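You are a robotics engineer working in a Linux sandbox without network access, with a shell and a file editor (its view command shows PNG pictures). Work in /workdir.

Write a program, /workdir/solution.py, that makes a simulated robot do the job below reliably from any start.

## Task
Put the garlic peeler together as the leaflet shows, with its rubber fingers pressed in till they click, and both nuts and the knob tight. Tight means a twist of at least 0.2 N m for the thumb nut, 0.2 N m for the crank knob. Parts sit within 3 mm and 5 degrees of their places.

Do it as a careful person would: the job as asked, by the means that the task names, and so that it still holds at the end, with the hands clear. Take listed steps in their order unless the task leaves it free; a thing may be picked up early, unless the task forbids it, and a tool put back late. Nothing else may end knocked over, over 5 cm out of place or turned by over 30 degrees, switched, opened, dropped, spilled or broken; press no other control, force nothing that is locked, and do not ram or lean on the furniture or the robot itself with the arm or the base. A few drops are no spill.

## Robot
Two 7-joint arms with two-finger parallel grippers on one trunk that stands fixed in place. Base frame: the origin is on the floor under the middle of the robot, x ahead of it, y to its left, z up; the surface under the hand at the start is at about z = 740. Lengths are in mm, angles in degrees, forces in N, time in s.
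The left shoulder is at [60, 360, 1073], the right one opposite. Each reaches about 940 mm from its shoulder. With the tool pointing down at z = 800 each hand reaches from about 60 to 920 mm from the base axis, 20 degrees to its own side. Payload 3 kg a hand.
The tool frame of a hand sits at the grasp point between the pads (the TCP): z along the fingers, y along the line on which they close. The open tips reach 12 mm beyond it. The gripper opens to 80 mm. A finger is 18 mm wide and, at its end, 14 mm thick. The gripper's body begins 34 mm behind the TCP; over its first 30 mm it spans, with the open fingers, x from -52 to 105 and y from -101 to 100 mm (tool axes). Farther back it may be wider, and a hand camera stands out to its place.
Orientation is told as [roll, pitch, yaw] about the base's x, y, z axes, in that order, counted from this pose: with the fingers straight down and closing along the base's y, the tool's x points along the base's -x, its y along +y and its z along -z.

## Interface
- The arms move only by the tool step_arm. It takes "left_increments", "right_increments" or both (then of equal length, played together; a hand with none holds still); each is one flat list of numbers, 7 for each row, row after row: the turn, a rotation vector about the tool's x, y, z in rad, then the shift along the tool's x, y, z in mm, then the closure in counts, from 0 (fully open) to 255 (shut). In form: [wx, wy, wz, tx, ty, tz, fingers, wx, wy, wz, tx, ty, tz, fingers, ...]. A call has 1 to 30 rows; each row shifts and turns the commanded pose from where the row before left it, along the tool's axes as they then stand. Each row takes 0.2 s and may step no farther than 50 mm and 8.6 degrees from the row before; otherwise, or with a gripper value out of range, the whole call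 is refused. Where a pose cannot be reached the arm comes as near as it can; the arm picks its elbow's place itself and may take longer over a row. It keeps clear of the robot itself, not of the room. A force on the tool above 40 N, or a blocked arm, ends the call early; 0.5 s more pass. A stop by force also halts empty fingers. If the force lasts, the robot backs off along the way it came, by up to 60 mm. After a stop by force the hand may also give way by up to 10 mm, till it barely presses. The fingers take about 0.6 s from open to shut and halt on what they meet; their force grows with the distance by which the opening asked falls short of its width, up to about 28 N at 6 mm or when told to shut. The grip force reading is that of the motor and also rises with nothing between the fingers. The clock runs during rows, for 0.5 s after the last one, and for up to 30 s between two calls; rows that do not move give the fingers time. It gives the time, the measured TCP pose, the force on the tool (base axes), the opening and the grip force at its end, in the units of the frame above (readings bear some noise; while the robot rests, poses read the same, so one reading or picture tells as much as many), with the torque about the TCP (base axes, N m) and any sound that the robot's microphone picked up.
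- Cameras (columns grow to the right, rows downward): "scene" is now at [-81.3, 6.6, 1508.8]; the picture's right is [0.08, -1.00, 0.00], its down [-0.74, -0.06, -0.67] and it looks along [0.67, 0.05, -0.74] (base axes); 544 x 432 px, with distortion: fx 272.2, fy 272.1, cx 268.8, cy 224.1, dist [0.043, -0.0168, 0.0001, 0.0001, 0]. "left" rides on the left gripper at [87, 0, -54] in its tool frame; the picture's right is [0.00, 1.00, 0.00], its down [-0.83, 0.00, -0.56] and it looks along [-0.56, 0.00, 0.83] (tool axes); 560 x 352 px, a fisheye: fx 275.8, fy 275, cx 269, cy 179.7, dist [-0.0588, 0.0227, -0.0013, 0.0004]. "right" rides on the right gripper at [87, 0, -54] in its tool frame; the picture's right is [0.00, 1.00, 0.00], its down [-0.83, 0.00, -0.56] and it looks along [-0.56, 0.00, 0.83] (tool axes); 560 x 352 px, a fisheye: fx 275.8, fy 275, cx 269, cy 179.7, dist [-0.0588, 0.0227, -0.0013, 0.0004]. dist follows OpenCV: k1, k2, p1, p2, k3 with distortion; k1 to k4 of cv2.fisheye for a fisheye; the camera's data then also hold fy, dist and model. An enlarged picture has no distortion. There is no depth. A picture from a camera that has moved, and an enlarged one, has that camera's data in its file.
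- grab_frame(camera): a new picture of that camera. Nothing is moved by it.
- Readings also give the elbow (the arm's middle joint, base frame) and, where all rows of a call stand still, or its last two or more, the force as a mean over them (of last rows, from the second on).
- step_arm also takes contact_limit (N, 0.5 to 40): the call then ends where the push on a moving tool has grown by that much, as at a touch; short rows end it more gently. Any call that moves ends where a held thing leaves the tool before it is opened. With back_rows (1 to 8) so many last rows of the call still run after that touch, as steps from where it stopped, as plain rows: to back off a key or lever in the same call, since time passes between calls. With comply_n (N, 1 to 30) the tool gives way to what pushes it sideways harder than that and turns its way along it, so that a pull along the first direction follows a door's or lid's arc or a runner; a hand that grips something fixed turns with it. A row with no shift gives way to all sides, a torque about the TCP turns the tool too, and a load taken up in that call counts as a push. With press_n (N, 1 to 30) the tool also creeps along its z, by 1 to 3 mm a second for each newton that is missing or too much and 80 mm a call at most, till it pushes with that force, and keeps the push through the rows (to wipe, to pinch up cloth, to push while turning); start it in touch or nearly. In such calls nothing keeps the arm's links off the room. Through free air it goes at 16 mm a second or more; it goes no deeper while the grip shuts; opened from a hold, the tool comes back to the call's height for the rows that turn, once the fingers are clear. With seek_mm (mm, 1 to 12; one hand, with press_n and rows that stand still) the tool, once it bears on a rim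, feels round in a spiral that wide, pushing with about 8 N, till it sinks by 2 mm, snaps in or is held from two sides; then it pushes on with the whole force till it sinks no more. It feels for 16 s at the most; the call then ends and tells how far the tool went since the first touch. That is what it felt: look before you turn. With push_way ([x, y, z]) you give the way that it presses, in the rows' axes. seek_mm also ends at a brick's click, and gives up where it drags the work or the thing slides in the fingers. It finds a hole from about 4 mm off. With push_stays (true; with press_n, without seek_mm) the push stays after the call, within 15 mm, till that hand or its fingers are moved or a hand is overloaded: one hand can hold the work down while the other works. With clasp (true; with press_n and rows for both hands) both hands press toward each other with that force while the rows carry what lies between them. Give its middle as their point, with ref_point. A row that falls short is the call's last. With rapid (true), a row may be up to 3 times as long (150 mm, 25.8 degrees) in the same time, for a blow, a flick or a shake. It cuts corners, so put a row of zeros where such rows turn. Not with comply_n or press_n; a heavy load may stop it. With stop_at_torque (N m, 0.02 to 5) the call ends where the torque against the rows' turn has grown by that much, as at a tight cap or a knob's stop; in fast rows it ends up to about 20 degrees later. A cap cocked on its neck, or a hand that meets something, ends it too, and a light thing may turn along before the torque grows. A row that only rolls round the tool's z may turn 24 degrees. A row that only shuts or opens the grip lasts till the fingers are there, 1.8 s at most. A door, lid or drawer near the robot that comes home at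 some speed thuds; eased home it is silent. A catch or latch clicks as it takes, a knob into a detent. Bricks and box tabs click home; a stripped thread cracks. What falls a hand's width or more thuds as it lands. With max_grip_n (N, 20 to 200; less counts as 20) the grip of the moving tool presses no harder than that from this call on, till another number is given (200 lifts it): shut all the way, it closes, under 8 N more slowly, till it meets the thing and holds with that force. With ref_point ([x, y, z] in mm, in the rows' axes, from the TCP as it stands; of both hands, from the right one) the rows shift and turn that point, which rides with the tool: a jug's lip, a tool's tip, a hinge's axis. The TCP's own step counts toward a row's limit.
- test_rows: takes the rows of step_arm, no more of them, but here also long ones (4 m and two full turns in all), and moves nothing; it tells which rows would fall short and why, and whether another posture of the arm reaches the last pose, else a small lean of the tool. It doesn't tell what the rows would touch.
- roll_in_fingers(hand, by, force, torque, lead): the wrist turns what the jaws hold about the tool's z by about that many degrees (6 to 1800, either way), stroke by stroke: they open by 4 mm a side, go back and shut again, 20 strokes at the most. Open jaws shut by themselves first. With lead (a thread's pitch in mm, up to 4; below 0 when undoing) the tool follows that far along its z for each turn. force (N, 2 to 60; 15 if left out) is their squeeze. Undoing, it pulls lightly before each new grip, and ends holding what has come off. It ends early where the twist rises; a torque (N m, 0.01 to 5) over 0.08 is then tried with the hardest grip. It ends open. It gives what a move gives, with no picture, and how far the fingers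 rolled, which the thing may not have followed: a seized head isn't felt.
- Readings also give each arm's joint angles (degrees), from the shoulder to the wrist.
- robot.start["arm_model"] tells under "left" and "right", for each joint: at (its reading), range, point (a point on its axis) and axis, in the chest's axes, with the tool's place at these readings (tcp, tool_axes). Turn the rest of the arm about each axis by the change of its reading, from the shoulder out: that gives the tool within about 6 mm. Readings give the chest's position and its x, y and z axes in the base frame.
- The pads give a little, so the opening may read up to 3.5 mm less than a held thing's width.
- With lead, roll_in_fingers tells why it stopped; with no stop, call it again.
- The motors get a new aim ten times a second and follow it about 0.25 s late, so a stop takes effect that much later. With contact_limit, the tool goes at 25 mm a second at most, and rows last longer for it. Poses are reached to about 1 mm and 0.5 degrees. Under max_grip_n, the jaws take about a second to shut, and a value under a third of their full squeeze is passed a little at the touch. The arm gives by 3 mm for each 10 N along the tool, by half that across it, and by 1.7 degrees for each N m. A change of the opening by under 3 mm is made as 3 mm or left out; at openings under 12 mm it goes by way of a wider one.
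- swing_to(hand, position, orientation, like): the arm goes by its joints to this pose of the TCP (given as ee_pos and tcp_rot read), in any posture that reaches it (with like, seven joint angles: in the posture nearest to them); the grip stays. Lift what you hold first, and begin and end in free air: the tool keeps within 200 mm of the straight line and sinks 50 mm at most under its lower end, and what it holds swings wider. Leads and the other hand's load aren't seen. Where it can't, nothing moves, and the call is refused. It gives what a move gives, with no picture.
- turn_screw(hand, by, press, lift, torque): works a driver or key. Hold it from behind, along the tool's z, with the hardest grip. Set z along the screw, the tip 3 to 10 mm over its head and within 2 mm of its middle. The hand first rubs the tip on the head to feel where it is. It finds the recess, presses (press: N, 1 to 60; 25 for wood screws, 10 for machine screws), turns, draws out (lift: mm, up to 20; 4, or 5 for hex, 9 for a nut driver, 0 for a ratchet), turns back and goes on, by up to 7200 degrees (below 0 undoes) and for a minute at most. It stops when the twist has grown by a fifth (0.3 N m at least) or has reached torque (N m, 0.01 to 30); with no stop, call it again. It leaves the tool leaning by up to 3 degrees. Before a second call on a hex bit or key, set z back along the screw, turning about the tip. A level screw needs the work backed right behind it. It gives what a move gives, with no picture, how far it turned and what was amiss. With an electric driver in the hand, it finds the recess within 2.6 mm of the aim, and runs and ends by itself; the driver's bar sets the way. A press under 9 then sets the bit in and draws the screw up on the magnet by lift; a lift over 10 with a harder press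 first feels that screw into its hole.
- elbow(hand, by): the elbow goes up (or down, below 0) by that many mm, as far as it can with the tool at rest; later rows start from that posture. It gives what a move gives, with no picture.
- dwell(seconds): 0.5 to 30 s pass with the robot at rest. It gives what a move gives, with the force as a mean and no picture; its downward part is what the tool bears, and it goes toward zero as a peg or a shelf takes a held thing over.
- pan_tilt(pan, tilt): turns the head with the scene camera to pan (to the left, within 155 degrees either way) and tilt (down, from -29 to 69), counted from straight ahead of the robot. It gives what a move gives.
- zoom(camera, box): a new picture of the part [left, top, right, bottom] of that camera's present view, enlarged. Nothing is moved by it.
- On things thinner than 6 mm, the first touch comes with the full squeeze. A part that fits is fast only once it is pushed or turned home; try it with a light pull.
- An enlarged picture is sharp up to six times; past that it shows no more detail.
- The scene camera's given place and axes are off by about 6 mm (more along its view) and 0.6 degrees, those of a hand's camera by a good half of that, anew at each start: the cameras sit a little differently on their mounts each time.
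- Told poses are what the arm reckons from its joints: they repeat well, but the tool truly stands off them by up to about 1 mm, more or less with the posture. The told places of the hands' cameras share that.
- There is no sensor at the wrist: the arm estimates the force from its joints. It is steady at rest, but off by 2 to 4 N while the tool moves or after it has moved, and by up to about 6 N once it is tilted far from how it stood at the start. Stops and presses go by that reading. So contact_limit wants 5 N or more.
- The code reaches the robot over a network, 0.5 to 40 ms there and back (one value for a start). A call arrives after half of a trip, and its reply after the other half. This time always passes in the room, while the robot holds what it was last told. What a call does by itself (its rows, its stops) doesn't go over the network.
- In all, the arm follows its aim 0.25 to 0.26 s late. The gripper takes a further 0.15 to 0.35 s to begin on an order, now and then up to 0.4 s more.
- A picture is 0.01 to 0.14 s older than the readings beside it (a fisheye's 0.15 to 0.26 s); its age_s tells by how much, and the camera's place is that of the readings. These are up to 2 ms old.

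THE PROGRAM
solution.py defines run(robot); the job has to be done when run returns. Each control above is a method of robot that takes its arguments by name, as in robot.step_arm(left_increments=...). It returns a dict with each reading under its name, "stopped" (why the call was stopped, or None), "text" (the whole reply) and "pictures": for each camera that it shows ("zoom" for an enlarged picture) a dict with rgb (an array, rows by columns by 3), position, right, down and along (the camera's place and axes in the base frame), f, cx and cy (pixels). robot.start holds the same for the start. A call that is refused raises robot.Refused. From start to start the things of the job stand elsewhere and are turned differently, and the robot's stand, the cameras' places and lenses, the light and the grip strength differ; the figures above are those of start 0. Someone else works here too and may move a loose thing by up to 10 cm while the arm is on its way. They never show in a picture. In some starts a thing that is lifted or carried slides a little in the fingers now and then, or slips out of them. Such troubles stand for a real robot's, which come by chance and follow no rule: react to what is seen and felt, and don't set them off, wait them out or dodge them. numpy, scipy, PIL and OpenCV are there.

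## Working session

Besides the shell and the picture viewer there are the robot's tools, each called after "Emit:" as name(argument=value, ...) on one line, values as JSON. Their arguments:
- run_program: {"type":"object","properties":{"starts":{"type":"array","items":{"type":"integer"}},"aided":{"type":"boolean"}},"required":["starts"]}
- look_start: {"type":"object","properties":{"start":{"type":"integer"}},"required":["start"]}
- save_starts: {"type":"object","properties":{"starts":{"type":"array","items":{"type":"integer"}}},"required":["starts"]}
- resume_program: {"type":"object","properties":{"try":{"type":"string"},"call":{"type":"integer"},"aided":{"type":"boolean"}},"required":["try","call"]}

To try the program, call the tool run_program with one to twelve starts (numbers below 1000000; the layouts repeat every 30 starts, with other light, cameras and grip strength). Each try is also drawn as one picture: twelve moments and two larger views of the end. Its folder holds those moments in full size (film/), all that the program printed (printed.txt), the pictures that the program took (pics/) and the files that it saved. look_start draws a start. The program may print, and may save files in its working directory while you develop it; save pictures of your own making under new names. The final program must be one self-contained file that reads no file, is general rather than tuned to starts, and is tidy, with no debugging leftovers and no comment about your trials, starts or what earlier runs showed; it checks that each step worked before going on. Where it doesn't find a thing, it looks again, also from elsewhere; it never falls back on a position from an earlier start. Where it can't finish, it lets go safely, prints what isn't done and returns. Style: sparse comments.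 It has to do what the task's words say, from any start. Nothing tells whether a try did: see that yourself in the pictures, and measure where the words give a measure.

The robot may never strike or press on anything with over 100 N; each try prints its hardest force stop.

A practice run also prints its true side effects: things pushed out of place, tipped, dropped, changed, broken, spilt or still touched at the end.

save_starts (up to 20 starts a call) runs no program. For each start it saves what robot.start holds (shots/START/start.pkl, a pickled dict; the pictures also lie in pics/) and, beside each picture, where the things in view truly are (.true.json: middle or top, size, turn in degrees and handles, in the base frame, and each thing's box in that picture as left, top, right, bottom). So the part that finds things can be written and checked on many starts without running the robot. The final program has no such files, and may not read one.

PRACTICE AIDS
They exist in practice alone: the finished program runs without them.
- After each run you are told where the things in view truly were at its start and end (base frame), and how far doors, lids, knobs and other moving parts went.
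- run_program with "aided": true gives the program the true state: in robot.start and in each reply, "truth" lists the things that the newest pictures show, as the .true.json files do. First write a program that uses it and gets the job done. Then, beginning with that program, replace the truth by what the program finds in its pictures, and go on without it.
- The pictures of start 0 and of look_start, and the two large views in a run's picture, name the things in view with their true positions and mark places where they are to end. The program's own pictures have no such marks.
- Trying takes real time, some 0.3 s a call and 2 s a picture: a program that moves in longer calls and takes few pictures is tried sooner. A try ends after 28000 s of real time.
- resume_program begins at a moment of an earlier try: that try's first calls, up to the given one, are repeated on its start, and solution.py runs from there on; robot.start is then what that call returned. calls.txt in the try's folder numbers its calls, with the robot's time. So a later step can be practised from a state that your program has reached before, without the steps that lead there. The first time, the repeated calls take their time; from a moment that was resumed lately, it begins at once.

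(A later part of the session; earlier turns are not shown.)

View /workdir/v/a.png

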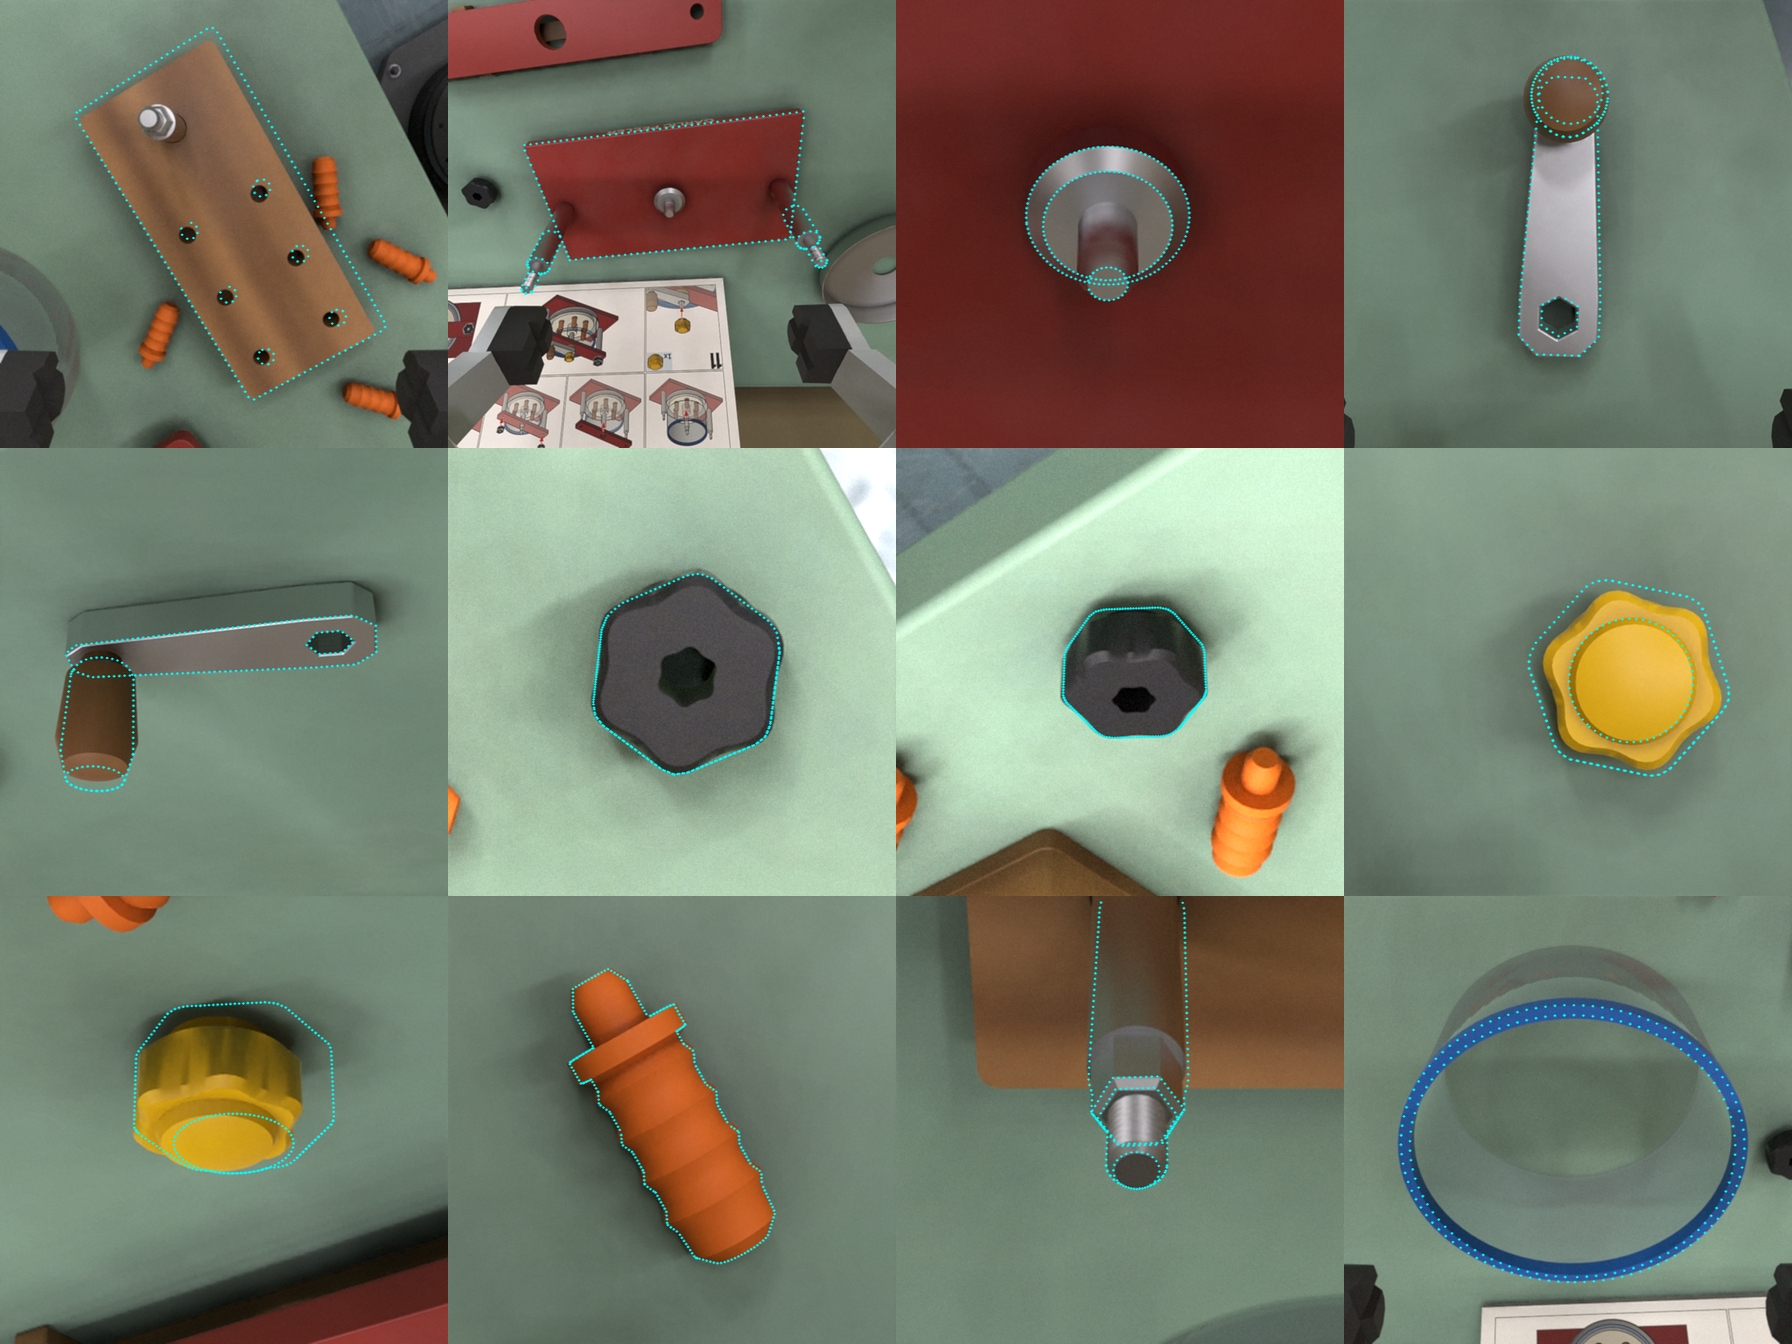

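```bash
cd /workdir && ls -la . src dev runs && cat src/a_shapes.py
```

```text
.:
total 48
drwxr-xr-x  9 agent agent 4096 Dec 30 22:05 .
drwxr-xr-x 22 root  root  4096 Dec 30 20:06 ..
drwxr-xr-x  2 agent agent 4096 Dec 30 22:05 dev
-rw-r--r--  1 agent agent  575 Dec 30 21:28 mont.py
drwxr-xr-x  2 agent agent 4096 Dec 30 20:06 pics
drwxr-xr-x 19 agent agent 4096 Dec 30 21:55 runs
drwxr-xr-x 22 agent agent 4096 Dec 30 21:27 shots
-rw-r--r--  1 agent agent 3389 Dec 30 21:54 solution.py
drwxr-xr-x  2 agent agent 4096 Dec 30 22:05 src
drwxr-xr-x  3 agent agent 4096 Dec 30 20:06 start0
drwxr-xr-x  2 agent agent 4096 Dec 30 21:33 v

dev:
total 52
drwxr-xr-x 2 agent agent 4096 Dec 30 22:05 .
drwxr-xr-x 9 agent agent 4096 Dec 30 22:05 ..
-rw-r--r-- 1 agent agent  413 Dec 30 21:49 cal0.pkl
-rw-r--r-- 1 agent agent 1349 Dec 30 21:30 e1.py
-rw-r--r-- 1 agent agent 2029 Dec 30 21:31 e2.py
-rw-r--r-- 1 agent agent 1815 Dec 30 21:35 e3.py
-rw-r--r-- 1 agent agent 1587 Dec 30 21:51 e4.py
-rw-r--r-- 1 agent agent  654 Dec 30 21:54 e5.py
-rwxr-xr-x 1 agent agent   65 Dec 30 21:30 mk.sh
-rw-r--r-- 1 agent agent  457 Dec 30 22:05 mount0.pkl
-rw-r--r-- 1 agent agent  509 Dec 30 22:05 tv.py
-rw-r--r-- 1 agent agent 3326 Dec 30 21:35 vis0.py
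-rw-r--r-- 1 agent agent 2735 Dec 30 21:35 xlib.py

runs:
total 76
drwxr-xr-x 19 agent agent 4096 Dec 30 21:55 .
drwxr-xr-x  9 agent agent 4096 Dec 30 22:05 ..
drwxr-xr-x  4 agent agent 4096 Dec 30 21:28 002_start0
drwxr-xr-x  4 agent agent 4096 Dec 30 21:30 003_start0
drwxr-xr-x  4 agent agent 4096 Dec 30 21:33 004_start0
drwxr-xr-x  4 agent agent 4096 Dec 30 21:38 005_start0
drwxr-xr-x  4 agent agent 4096 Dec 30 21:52 006_start0
drwxr-xr-x  4 agent agent 4096 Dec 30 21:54 007_start0
drwxr-xr-x  4 agent agent 4096 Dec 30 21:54 007_start13
drwxr-xr-x  4 agent agent 4096 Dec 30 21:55 007_start14
drwxr-xr-x  4 agent agent 4096 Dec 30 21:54 007_start15
drwxr-xr-x  4 agent agent 4096 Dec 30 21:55 007_start16
drwxr-xr-x  4 agent agent 4096 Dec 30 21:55 007_start17
drwxr-xr-x  4 agent agent 4096 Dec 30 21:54 007_start18
drwxr-xr-x  4 agent agent 4096 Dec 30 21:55 007_start2
drwxr-xr-x  4 agent agent 4096 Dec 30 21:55 007_start3
drwxr-xr-x  4 agent agent 4096 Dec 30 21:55 007_start6
drwxr-xr-x  4 agent agent 4096 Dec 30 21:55 007_start7
drwxr-xr-x  4 agent agent 4096 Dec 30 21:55 007_start8

src:
total 28
drwxr-xr-x 2 agent agent  4096 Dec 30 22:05 .
drwxr-xr-x 9 agent agent  4096 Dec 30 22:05 ..
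-rw-r--r-- 1 agent agent  5189 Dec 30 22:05 a_shapes.py
-rw-r--r-- 1 agent agent 10027 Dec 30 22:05 b_vision.py
"""Puts the garlic peeler together in the order of its leaflet.

Lengths are in mm and angles in degrees; poses are 4 x 4 matrices in the base frame.
"""
import cv2
import numpy as np
from scipy.optimize import least_squares
from scipy.spatial.transform import Rotation

TABLE = 740.0
UP = np.array([0.0, 0.0, 1.0])
inv = np.linalg.inv
norm = np.linalg.norm


class Trouble(Exception):
    """A step did not work out."""


# ---------------------------------------------------------------- geometry

def shift(x=0.0, y=0.0, z=0.0):
    T = np.eye(4)
    T[:3, 3] = x, y, z
    return T


def spin(vector):
    T = np.eye(4)
    T[:3, :3] = Rotation.from_rotvec(vector, degrees=True).as_matrix()
    return T


def turn(axis, angle):
    return spin(np.eye(3)['xyz'.index(axis)] * angle)


def flat(x, y, z, yaw=0.0):
    return shift(x, y, z) @ turn('z', yaw)


def apply(T, points):
    return np.asarray(points, float) @ T[:3, :3].T + T[:3, 3]


def bearing(v):
    return np.degrees(np.arctan2(v[1], v[0]))


def wrap(angle, period=360.0):
    return (angle + period / 2) % period - period / 2


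def lean(T):
    return np.degrees(np.arccos(np.clip(T[2, 2], -1, 1)))


def angle_between(A, B):
    return np.degrees(Rotation.from_matrix(A[:3, :3].T @ B[:3, :3]).magnitude())


def ring(r, z, x=0.0, y=0.0, lobes=0.0):
    a = np.linspace(0, 2 * np.pi, 12 * int(np.clip(2 + r / 5, 2, 8)), endpoint=False)
    r = r - lobes * (1 - np.cos(6 * a)) / 2
    return np.column_stack([x + r * np.cos(a), y + r * np.sin(a), np.full(len(a), z)])


def hexagon(across, z):
    a = np.radians(60 * np.arange(6))
    r = across / np.sqrt(3)
    return np.column_stack([r * np.cos(a), r * np.sin(a), np.full(6, z)])


def oblong(hx, hy, z, cut=0.01):
    corner = [(hx, hy - cut), (hx - cut, hy), (cut - hx, hy), (-hx, hy - cut)]
    return np.array([(s * x, s * y, z) for s in (1, -1) for x, y in corner])


def stack(*outlines):
    return [np.vstack(pair) for pair in zip(outlines, outlines[1:])]


def lathe(profile, x=0.0, lobes=0.0):
    return stack(*[ring(r, z, x, lobes=lobes) for r, z in profile])


def sides(outline):
    return np.stack([outline, np.roll(outline, -1, 0)], 1)


class Shape:
    """What a camera sees of a thing: convex solids for its outline, and sharp edges."""

    def __init__(self, solids=(), edges=(), period=0):
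        self.solids = list(solids)
        self.edges = np.concatenate([sides(e) for e in edges] + [np.zeros((0, 2, 3))])
        self.points = np.vstack(self.solids + [self.edges[:, 0]])
        self.centre = (self.points.min(0) + self.points.max(0)) / 2
        self.radius = norm(self.points - self.centre, axis=1).max()
        self.period = period


# ---------------------------------------------------------------- the parts

POST = 98.0
HANDLE = 66.0
ROTOR_HOLES = [41.0 * np.array([np.cos(a), np.sin(a)]) for a in np.radians(60 * np.arange(6))]
BLOCK_HOLES = [(x, y) for x in (-72, -32, 8) for y in (-22, 22)]
SHAFT_HOLE = 61.0
STUD = [(4, 92), (4, 114.5), (3, 116)]
CRANK_PLATE = np.array([(-13, -7), (-7, -13), (5, -13), (72, -9), (76, -5), (76, 5), (72, 9),
                        (5, 13), (-7, 13), (-13, 7)], float)


def crank_plate(z):
    return np.column_stack([CRANK_PLATE, np.full(len(CRANK_PLATE), z)])


SHAPES = {
    'base': Shape(sum((lathe([(8, 60), (8, 92)] + STUD, x) for x in (-POST, POST)), []),
                  [oblong(115, 65, 14)] + [ring(r, z, x) for x in (-POST, POST)
                                           for r, z in ((8, 92), (3, 116))], 180),
    'boss': Shape([], [ring(14, 22), ring(11, 25), ring(3.25, 42)]),
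    'stud': Shape(lathe(STUD), [ring(3, 116)]),
    'pan': Shape([], [ring(77, 22), ring(75.8, 22), ring(14.3, 2.5)]),
    'rotor': Shape([], [ring(61, 10), ring(13.9, 34.6), hexagon(12.6, 34.6)]
                   + [ring(4.22, 10, *h) for h in ROTOR_HOLES], 60),
    'finger': Shape(lathe([(2.6, 0), (4, 2.5), (4, 8), (7.7, 8), (7.7, 11), (6.3, 11), (6.3, 13),
                           (7, 14.5), (6.3, 16), (6.3, 19), (7, 20.5), (6.3, 22), (6.3, 25),
                           (7, 26.5), (6.3, 28), (6.3, 31), (7, 32.5), (6.3, 34), (6, 38),
                           (4, 40)])),
    'shaft': Shape(lathe([(7, 17), (7, 66)]) + stack(hexagon(11, 66), hexagon(11, 74), hexagon(9.4, 75.5))
                   + lathe([(4, 75.5), (4, 86), (3, 87.5)]),
                   [hexagon(11, 74), hexagon(9.4, 75.5), ring(3, 87.5)], 60),
    'drum': Shape([], [ring(68.3, 73), ring(64.8, 73)]),
    'bar': Shape([], [oblong(113.3, 18.7, 10, 3), ring(10.35, 10)]
                 + [ring(4.22, 10, x) for x in (-POST, POST)], 180),
    'nut': Shape(lathe([(14, 4), (14, 15), (13.2, 16)], lobes=2.4), [], 60),
    'bush': Shape(lathe([(10, 1), (10, 9), (14, 9), (14, 18)]), [ring(14, 18), ring(8.25, 18)]),
    'crank': Shape(lathe([(8, 14), (9, 16), (10, 40), (8, 48)], HANDLE),
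                   [crank_plate(10), hexagon(11.6, 10), ring(8, 48, HANDLE)], 360),
    'knob': Shape(lathe([(16, 4), (16, 17), (15, 18)], lobes=2.6) + lathe([(11, 18), (9.5, 21)]),
                  [ring(9.5, 21)], 60),
    'block': Shape([], [oblong(90, 42, 22, 2)] + [ring(4.4, 22, *h) for h in BLOCK_HOLES], 360),
}
```

```bash
cd /workdir && cat src/b_vision.py && cat dev/tv.py && cat dev/xlib.py && cat dev/mk.sh && cat mont.py
```

```text
# ---------------------------------------------------------------- seeing

def hull_depth(hull, uv):
    """How far pixels lie inside a convex outline."""
    d = np.roll(hull, -1, 0) - hull
    d = d / np.maximum(norm(d, axis=1), 1e-9)[:, None]
    gap = uv[:, None] - hull
    return (d[:, 0] * gap[..., 1] - d[:, 1] * gap[..., 0]).min(1)


class Camera:
    """A camera's name, the error of its mount and the table's colour as it sees it."""

    def __init__(self, name):
        self.name = name
        self.mount = np.eye(4)
        self.table = None


class View:
    """One undistorted picture. Solids in `blind` hide whatever they cover."""

    def __init__(self, picture, camera, blind=()):
        self.rgb = np.asarray(picture['rgb'])
        self.camera = camera
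        self.told = shift(*picture['position'])
        self.told[:3, :3] = np.column_stack([picture[k] for k in ('right', 'down', 'along')])
        self.f = picture['f']
        self.centre = np.array([picture['cx'], picture['cy']])
        self.image = cv2.GaussianBlur(self.rgb.astype(np.float32), (0, 0), 1.0)
        self.blind = list(blind)

    @property
    def pose(self):
        return self.told @ self.camera.mount

    def project(self, points, pose=None):
        v = apply(inv(self.pose if pose is None else pose), points)
        return self.f * v[..., :2] / np.maximum(v[..., 2:], 1.0) + self.centre

    def scale(self, point):
        return self.f / max(apply(inv(self.pose), point)[2], 20.0)

    def inside(self, uv, margin=2):
        h, w = self.rgb.shape[:2]
        return ((uv >= margin) & (uv <= (w - 1 - margin, h - 1 - margin))).all(-1)

    def hull(self, points):
        uv = self.project(points)
        k = cv2.convexHull(uv.astype(np.float32), returnPoints=False)[:, 0]
        return points[k], uv[k]

    def outline(self, shape, T, count):
        """Points along the edges that should show, with their pixels and normals."""
        hulls = [self.hull(apply(T, s)) for s in shape.solids]
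        lines = np.concatenate([apply(T, shape.edges)] + [sides(h) for h, _ in hulls])
        ends = self.project(lines)
        way = ends[:, 1] - ends[:, 0]
        length = norm(way, axis=1) + 1e-9
        total = np.cumsum(length)
        at = np.linspace(0, total[-1], 6 * count, endpoint=False)
        k = np.searchsorted(total, at, side='right')
        part = ((at - total[k] + length[k]) / length[k])[:, None]
        points = lines[k, 0] + part * (lines[k, 1] - lines[k, 0])
        uv = self.project(points)
        keep = self.inside(uv, 4)
        for _, hull in hulls:
            keep &= (k < len(shape.edges)) | (hull_depth(hull, uv) < 0.05)
        for solid in self.blind:
            keep &= hull_depth(self.hull(solid)[1], uv) < -0.8 * self.scale(solid.mean(0))
        keep = np.flatnonzero(keep)
        keep = keep[::max(1, len(keep) // count)]
        normal = way[k, ::-1] * (1, -1) / length[k, None]
        return points[keep], uv[keep], normal[keep]

    def edge_offsets(self, uv, normal, reach):
        """Distance to the best edge along each normal, and whether there is one."""
        s = np.arange(-reach - 1.5, reach + 1.6, 0.5)
        profile = 0.0
        for side in (-2, 0, 2):
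            q = (uv + side * normal[:, ::-1] * (1, -1))[:, None] + s[:, None] * normal[:, None]
            profile = profile + cv2.remap(self.image, q.astype(np.float32), None, cv2.INTER_CUBIC,
                                          borderMode=cv2.BORDER_REPLICATE) / 3
        g = norm(profile[:, 4:] - profile[:, :-4], axis=2)
        s = s[3:-3]
        peak = (g[:, 1:-1] >= g[:, :-2]) & (g[:, 1:-1] >= g[:, 2:])
        k = np.argmax(peak * np.sqrt(g[:, 1:-1]) * np.exp(-0.5 * (s / reach) ** 2), 1)
        i = np.arange(len(k))
        a, b, c = g[i, k], g[i, k + 1], g[i, k + 2]
        fine = np.clip(0.25 * (a - c) / np.minimum(a - 2 * b + c, -1e-6), -0.5, 0.5)
        return s[k] + fine, peak[i, k] & (b > 2.0 + 0.02 * profile.mean((1, 2)))

    def edge_field(self, blur):
        """Edge direction as a doubled angle, weighted by how clear the edge is."""
        image = np.log(cv2.GaussianBlur(self.image, (0, 0), max(0.5, blur / 2)) + 20)
        gx, gy = cv2.Sobel(image, -1, 1, 0), cv2.Sobel(image, -1, 0, 1)
        xx, yy, xy = (cv2.GaussianBlur((u * v).sum(2), (0, 0), max(0.5, blur * 0.7))
                      for u, v in ((gx, gx), (gy, gy), (gx, gy)))
        power = xx + yy + 8 * np.median(xx + yy)
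        return np.pad(np.dstack([(xx - yy) / power, 2 * xy / power]), ((1, 1), (1, 1), (0, 0)))

    def colours(self, shape, T):
        """The pixels within a thing's outline."""
        mask = np.zeros(self.rgb.shape[:2], np.uint8)
        for solid in shape.solids:
            cv2.fillConvexPoly(mask, self.hull(apply(T, solid))[1].round().astype(np.int32), 1)
        for solid in self.blind:
            cv2.fillConvexPoly(mask, self.hull(solid)[1].round().astype(np.int32), 0)
        return self.image[mask > 0]


def nudge(frame, x):
    return frame @ shift(*x[:3]) @ spin(x[3:]) @ inv(frame)


def search(view, shape, T, frame, span, sweep):
    """Best match within +-span along the frame's x and y and +-sweep about its z."""
    scale = view.scale(apply(T, shape.centre))
    step = max(0.6, shape.radius / 55, span / 22, 1.2 / scale)
    field = view.edge_field(step * scale * 0.6)
    grid = step * np.arange(-np.ceil(span / step), np.ceil(span / step) + 1)
    grid = np.stack(np.meshgrid(grid, grid), -1).reshape(-1, 2)
    arm = norm(apply(inv(frame) @ T, shape.points)[:, :2], axis=1).max()
    best = (-np.inf, T)
    for a in np.linspace(-sweep, sweep, 2 * int(np.radians(sweep) * arm / (1.6 * step)) + 1):
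        a = a if sweep * arm > 92 * step else 0.0
        U = nudge(frame, [0, 0, 0, 0, 0, a]) @ T
        points, uv, n = view.outline(shape, U, 110)
        if len(uv) < 20:
            continue
        J = np.stack([view.project(points + frame[:3, i]) - uv for i in (0, 1)])
        q = (uv + np.tensordot(grid, J, 1) + 1.5).astype(int)
        e = field[q[..., 1].clip(0, len(field) - 1), q[..., 0].clip(0, field.shape[1] - 1)]
        score = (e[..., 0] * (n[:, 0] ** 2 - n[:, 1] ** 2) + 2 * e[..., 1] * n[:, 0] * n[:, 1]).mean(1)
        k = np.argmax(score)
        if score[k] > best[0]:
            best = (score[k], nudge(frame, [*grid[k], 0, 0, 0, 0]) @ U)
    return best[1], step


def refine(views, shape, T, frame, slack, reach):
    """Fits the pose to the edges; slack is the freedom along and about the frame's axes."""
    x = np.zeros(6)
    prior = np.diag(1 / np.square(slack))
    share = 0.0
    for fraction in (1, 1, 0.6, 0.35, 0.2, 0, 0):
        rows, gaps, shown = [], [], 0
        U = nudge(frame, x) @ T
        for view in views:
            points, uv, n = view.outline(shape, U, 260)
            if len(uv) < 20:
                continue
            scale = view.scale(points.mean(0))
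            within = max(2.0, 0.25 * scale, fraction * reach * scale)
            gap, ok = view.edge_offsets(uv, n, within)
            J = [((view.project(apply(nudge(frame, d), points)) - uv) * n).sum(1) / 0.01
                 for d in 0.01 * np.eye(6)]
            rows.append(np.transpose(J)[ok] / (0.3 * within))
            gaps.append(gap[ok] / (0.3 * within))
            shown += len(uv)
        if not shown:
            return T, 0.0
        J, gap, dx = np.vstack(rows), np.concatenate(gaps), np.zeros(6)
        for _ in range(6):
            weighted = J.T / (1 + np.square(gap - J @ dx)) * 0.1
            dx = np.linalg.solve(weighted @ J + prior, weighted @ gap - prior @ x)
        x += dx
        share = np.sum(np.abs(gap - J @ dx) < 1.6) / shown
    return nudge(frame, x) @ T, share


def locate(view, shape, T, span, sweep, slack, frame=None):
    """Pose near T and the share of the thing's edges that were found there."""
    frame = shift(*apply(T, shape.centre)) if frame is None else frame
    U, step = search(view, shape, T, frame, span, sweep)
    return refine([view], shape, U, frame, slack, 2 * step)


def calibrate(camera, sightings, known=None):
    """Finds the mount's error from poses seen: of one resting thing, or of things with known poses."""
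    seen = [(view, shape.points[::4], view.project(apply(T, shape.points[::4])),
             view.scale(T[:3, 3])) for view, shape, T in sightings]
    first = sightings[0][2]

    def misfit(x):
        mount = shift(*x[:3]) @ spin(x[3:6])
        poses = known or [flat(first[0, 3] + x[6], first[1, 3] + x[7], TABLE + x[8],
                               bearing(first[:, 0]) + x[9])] * len(seen)
        gaps = [((view.project(apply(T, points), view.told @ mount) - uv) / scale).ravel()
                * 8 / np.sqrt(len(uv)) for (view, points, uv, scale), T in zip(seen, poses)]
        return np.concatenate(gaps + [x / (4, 4, 6, 0.5, 0.5, 0.5, 30, 30, 0.4, 10)])

    found = least_squares(misfit, np.zeros(10))
    camera.mount = shift(*found.x[:3]) @ spin(found.x[3:6])
    return np.sqrt(np.sum(np.square(found.fun[:-10])) / len(seen)) / 8


def tones(rgb):
    """Logarithmic brightness, redness and blueness."""
    c = np.log(np.asarray(rgb, np.float32) + 4)
    return np.stack([c[..., 1], c[..., 0] - c[..., 1], c[..., 2] - c[..., 1]], -1)


def colour_masks(rgb, table):
    light, red, blue = np.moveaxis(tones(rgb) - table, -1, 0)
    value = np.maximum(red, 0) + light
    plain = (red > 0.13) & (red < 0.5) & (blue > -0.08) & (blue < 0.35)
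    return {
        'table': (np.abs(red) < 0.12) & (np.abs(blue) < 0.12) & (light > -0.8),
        'white': plain & (light > 0.12),
        'grey': plain & (light <= 0.12) & (light > -0.95),
        'black': (value < -0.6) & (red > 0.08) & (red < 0.55) & (np.abs(blue) < 0.35),
        'red': (red > 0.9) & (blue > -0.2),
        'orange': (red > 0.88) & (blue <= -0.3),
        'wood': (red > 0.42) & (red <= 0.88) & (blue < -0.12) & (blue > -0.7),
        'yellow': (red > 0.2) & (red <= 0.88) & (blue <= -0.7),
        'blue': (red < -0.2) & (blue > 0.4),
    }
import sys,pickle,time; sys.path[:0]=['/workdir']
from mont import mont
for f in ('a_shapes','b_vision'): exec(open(f'/workdir/src/{f}.py').read())
np.set_printoptions(suppress=True,linewidth=150,precision=2)
def draw(v,shape,T,gain=1.4):
    im=np.clip(v.rgb*gain,0,255).astype(np.uint8).copy()
    for u in v.outline(shape,T,200)[1]: cv2.circle(im,(int(u[0]*8),int(u[1]*8)),8,(0,255,255),-1,cv2.LINE_AA,3)
    return im
def desc(T): return '%s yaw %.1f lean %.1f'%(T[:3,3].round(2),bearing(T[:,0]),lean(T))
import numpy as np, pickle, time, cv2
from scipy.spatial.transform import Rotation as Rot
D0=np.diag([-1.,1,-1])
def rz(a): return Rot.from_euler('z',a,degrees=True).as_matrix()
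def ry(a): return Rot.from_euler('y',a,degrees=True).as_matrix()
def rx(a): return Rot.from_euler('x',a,degrees=True).as_matrix()
def R_of(rpy): return Rot.from_euler('xyz',rpy,degrees=True).as_matrix()@D0
def ori(yaw,tilt=0): return rz(yaw)@ry(tilt)@D0
class X:
    def __init__(s,robot):
        s.r=robot; s.last=robot.start; s.g={h:int(np.clip(255*(1-robot.start[h+'_grip_width']/80),0,255)) for h in('left','right')}; s.pics=[]
    def pose(s,h): return np.array(s.last[h+'_ee_pos'],float),R_of(s.last[h+'_tcp_rot'])
    def rows(s,h,p,R,step=40,g=None):
        p0,R0=s.pose(h); p=np.array(p,float)
        rv=Rot.from_matrix(R0.T@R).as_rotvec()
        n=int(max(1,np.ceil(np.linalg.norm(p-p0)/step),np.ceil(np.linalg.norm(rv)/0.14)))
        out=[];Rk=R0
        for k in range(n):
            out+=list(rv/n)+list(Rk.T@(p-p0)/n)+[s.g[h] if g is None else g]
            Rk=Rk@Rot.from_rotvec(rv/n).as_matrix()
        return [float(v) for v in out]
    def step(s,h,rows,**k):
        t=time.time()
        s.last=s.r.step_arm(**{h+'_increments':rows},**k); s.dt=time.time()-t
        return s.last
    def go(s,h,p,R,step=40,g=None,**k):
        if g is not None: s.g[h]=g
        r=s.rows(h,p,R,step)+[0,0,0,0,0,0,s.g[h]]*3
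        for i in range(0,len(r),210): s.step(h,r[i:i+210],**k)
        p1,R1=s.pose(h)
        print(h,'go',np.round(p,1),'err',np.round(p1-p,1),np.round(np.degrees(Rot.from_matrix(R1@R.T).as_rotvec()),1),'F',s.last[h+'_force'],s.last['stopped'],'dt %.1f'%s.dt,'t',s.last['t'])
        return s.last
    def snap(s,h,box=None,tag=''):
        t=time.time()
        r=s.r.grab_frame(camera=h) if box is None else s.r.zoom(camera=h,box=[float(b) for b in box])
        p=dict(r['pictures'][h if box is None else 'zoom']); p['tag']=tag;p['cam']=h
        if h!='scene': p['pose']=s.pose(h)
        p['truth']=r.get('truth')
        s.pics.append(p); return p
    def save(s,n='pics.pkl'): pickle.dump(s.pics,open(n,'wb'))
CP=np.array([87.,0,-54]); 
CA=np.array([[0,1,0],[-0.8264,0,-0.5631],[-0.5631,0,0.8264]]).T
def fish(v):
    r=np.hypot(v[0],v[1])+1e-9; t=np.arctan2(r,v[2]); d=t*(1-0.0588*t*t+0.0227*t**4-0.0013*t**6)
    return np.array([269+275.8*d*v[0]/r,179.7+275*d*v[1]/r])
def look(x,h,pt,rad,tag=''):
    p,R=x.pose(h); v=(R@CA).T@(np.array(pt)-p-R@CP)
    c=fish(v); r=276*rad/np.linalg.norm(v)
    b=[max(0,c[0]-r),max(0,c[1]-r),min(560,c[0]+r),min(352,c[1]+r)]
    return x.snap(h,b,tag)
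def view(x,h,pt,d,yaw,tilt=0):
    R=ori(yaw,tilt); p=np.array(pt)-d*(R@CA[:,2])-R@CP
    p0,R0=x.pose(h)
    x.go(h,p,R)
#!/bin/bash
cat /workdir/dev/xlib.py "$1" > /workdir/solution.py
import sys
from PIL import Image
def mont(out, files, cols=2, scale=1):
    ims=[Image.open(f).convert('RGB') if isinstance(f,str) else Image.fromarray(f) for f in files]
    ims=[i.resize((int(i.width*scale),int(i.height*scale)),Image.LANCZOS) for i in ims]
    w=max(i.width for i in ims); h=max(i.height for i in ims)
    rows=(len(ims)+cols-1)//cols
    M=Image.new('RGB',(w*cols,h*rows))
    for k,i in enumerate(ims): M.paste(i,((k%cols)*w,(k//cols)*h))
    M.save(out)
if __name__=='__main__':
    mont(sys.argv[1], sys.argv[4:], int(sys.argv[2]), float(sys.argv[3]))
```

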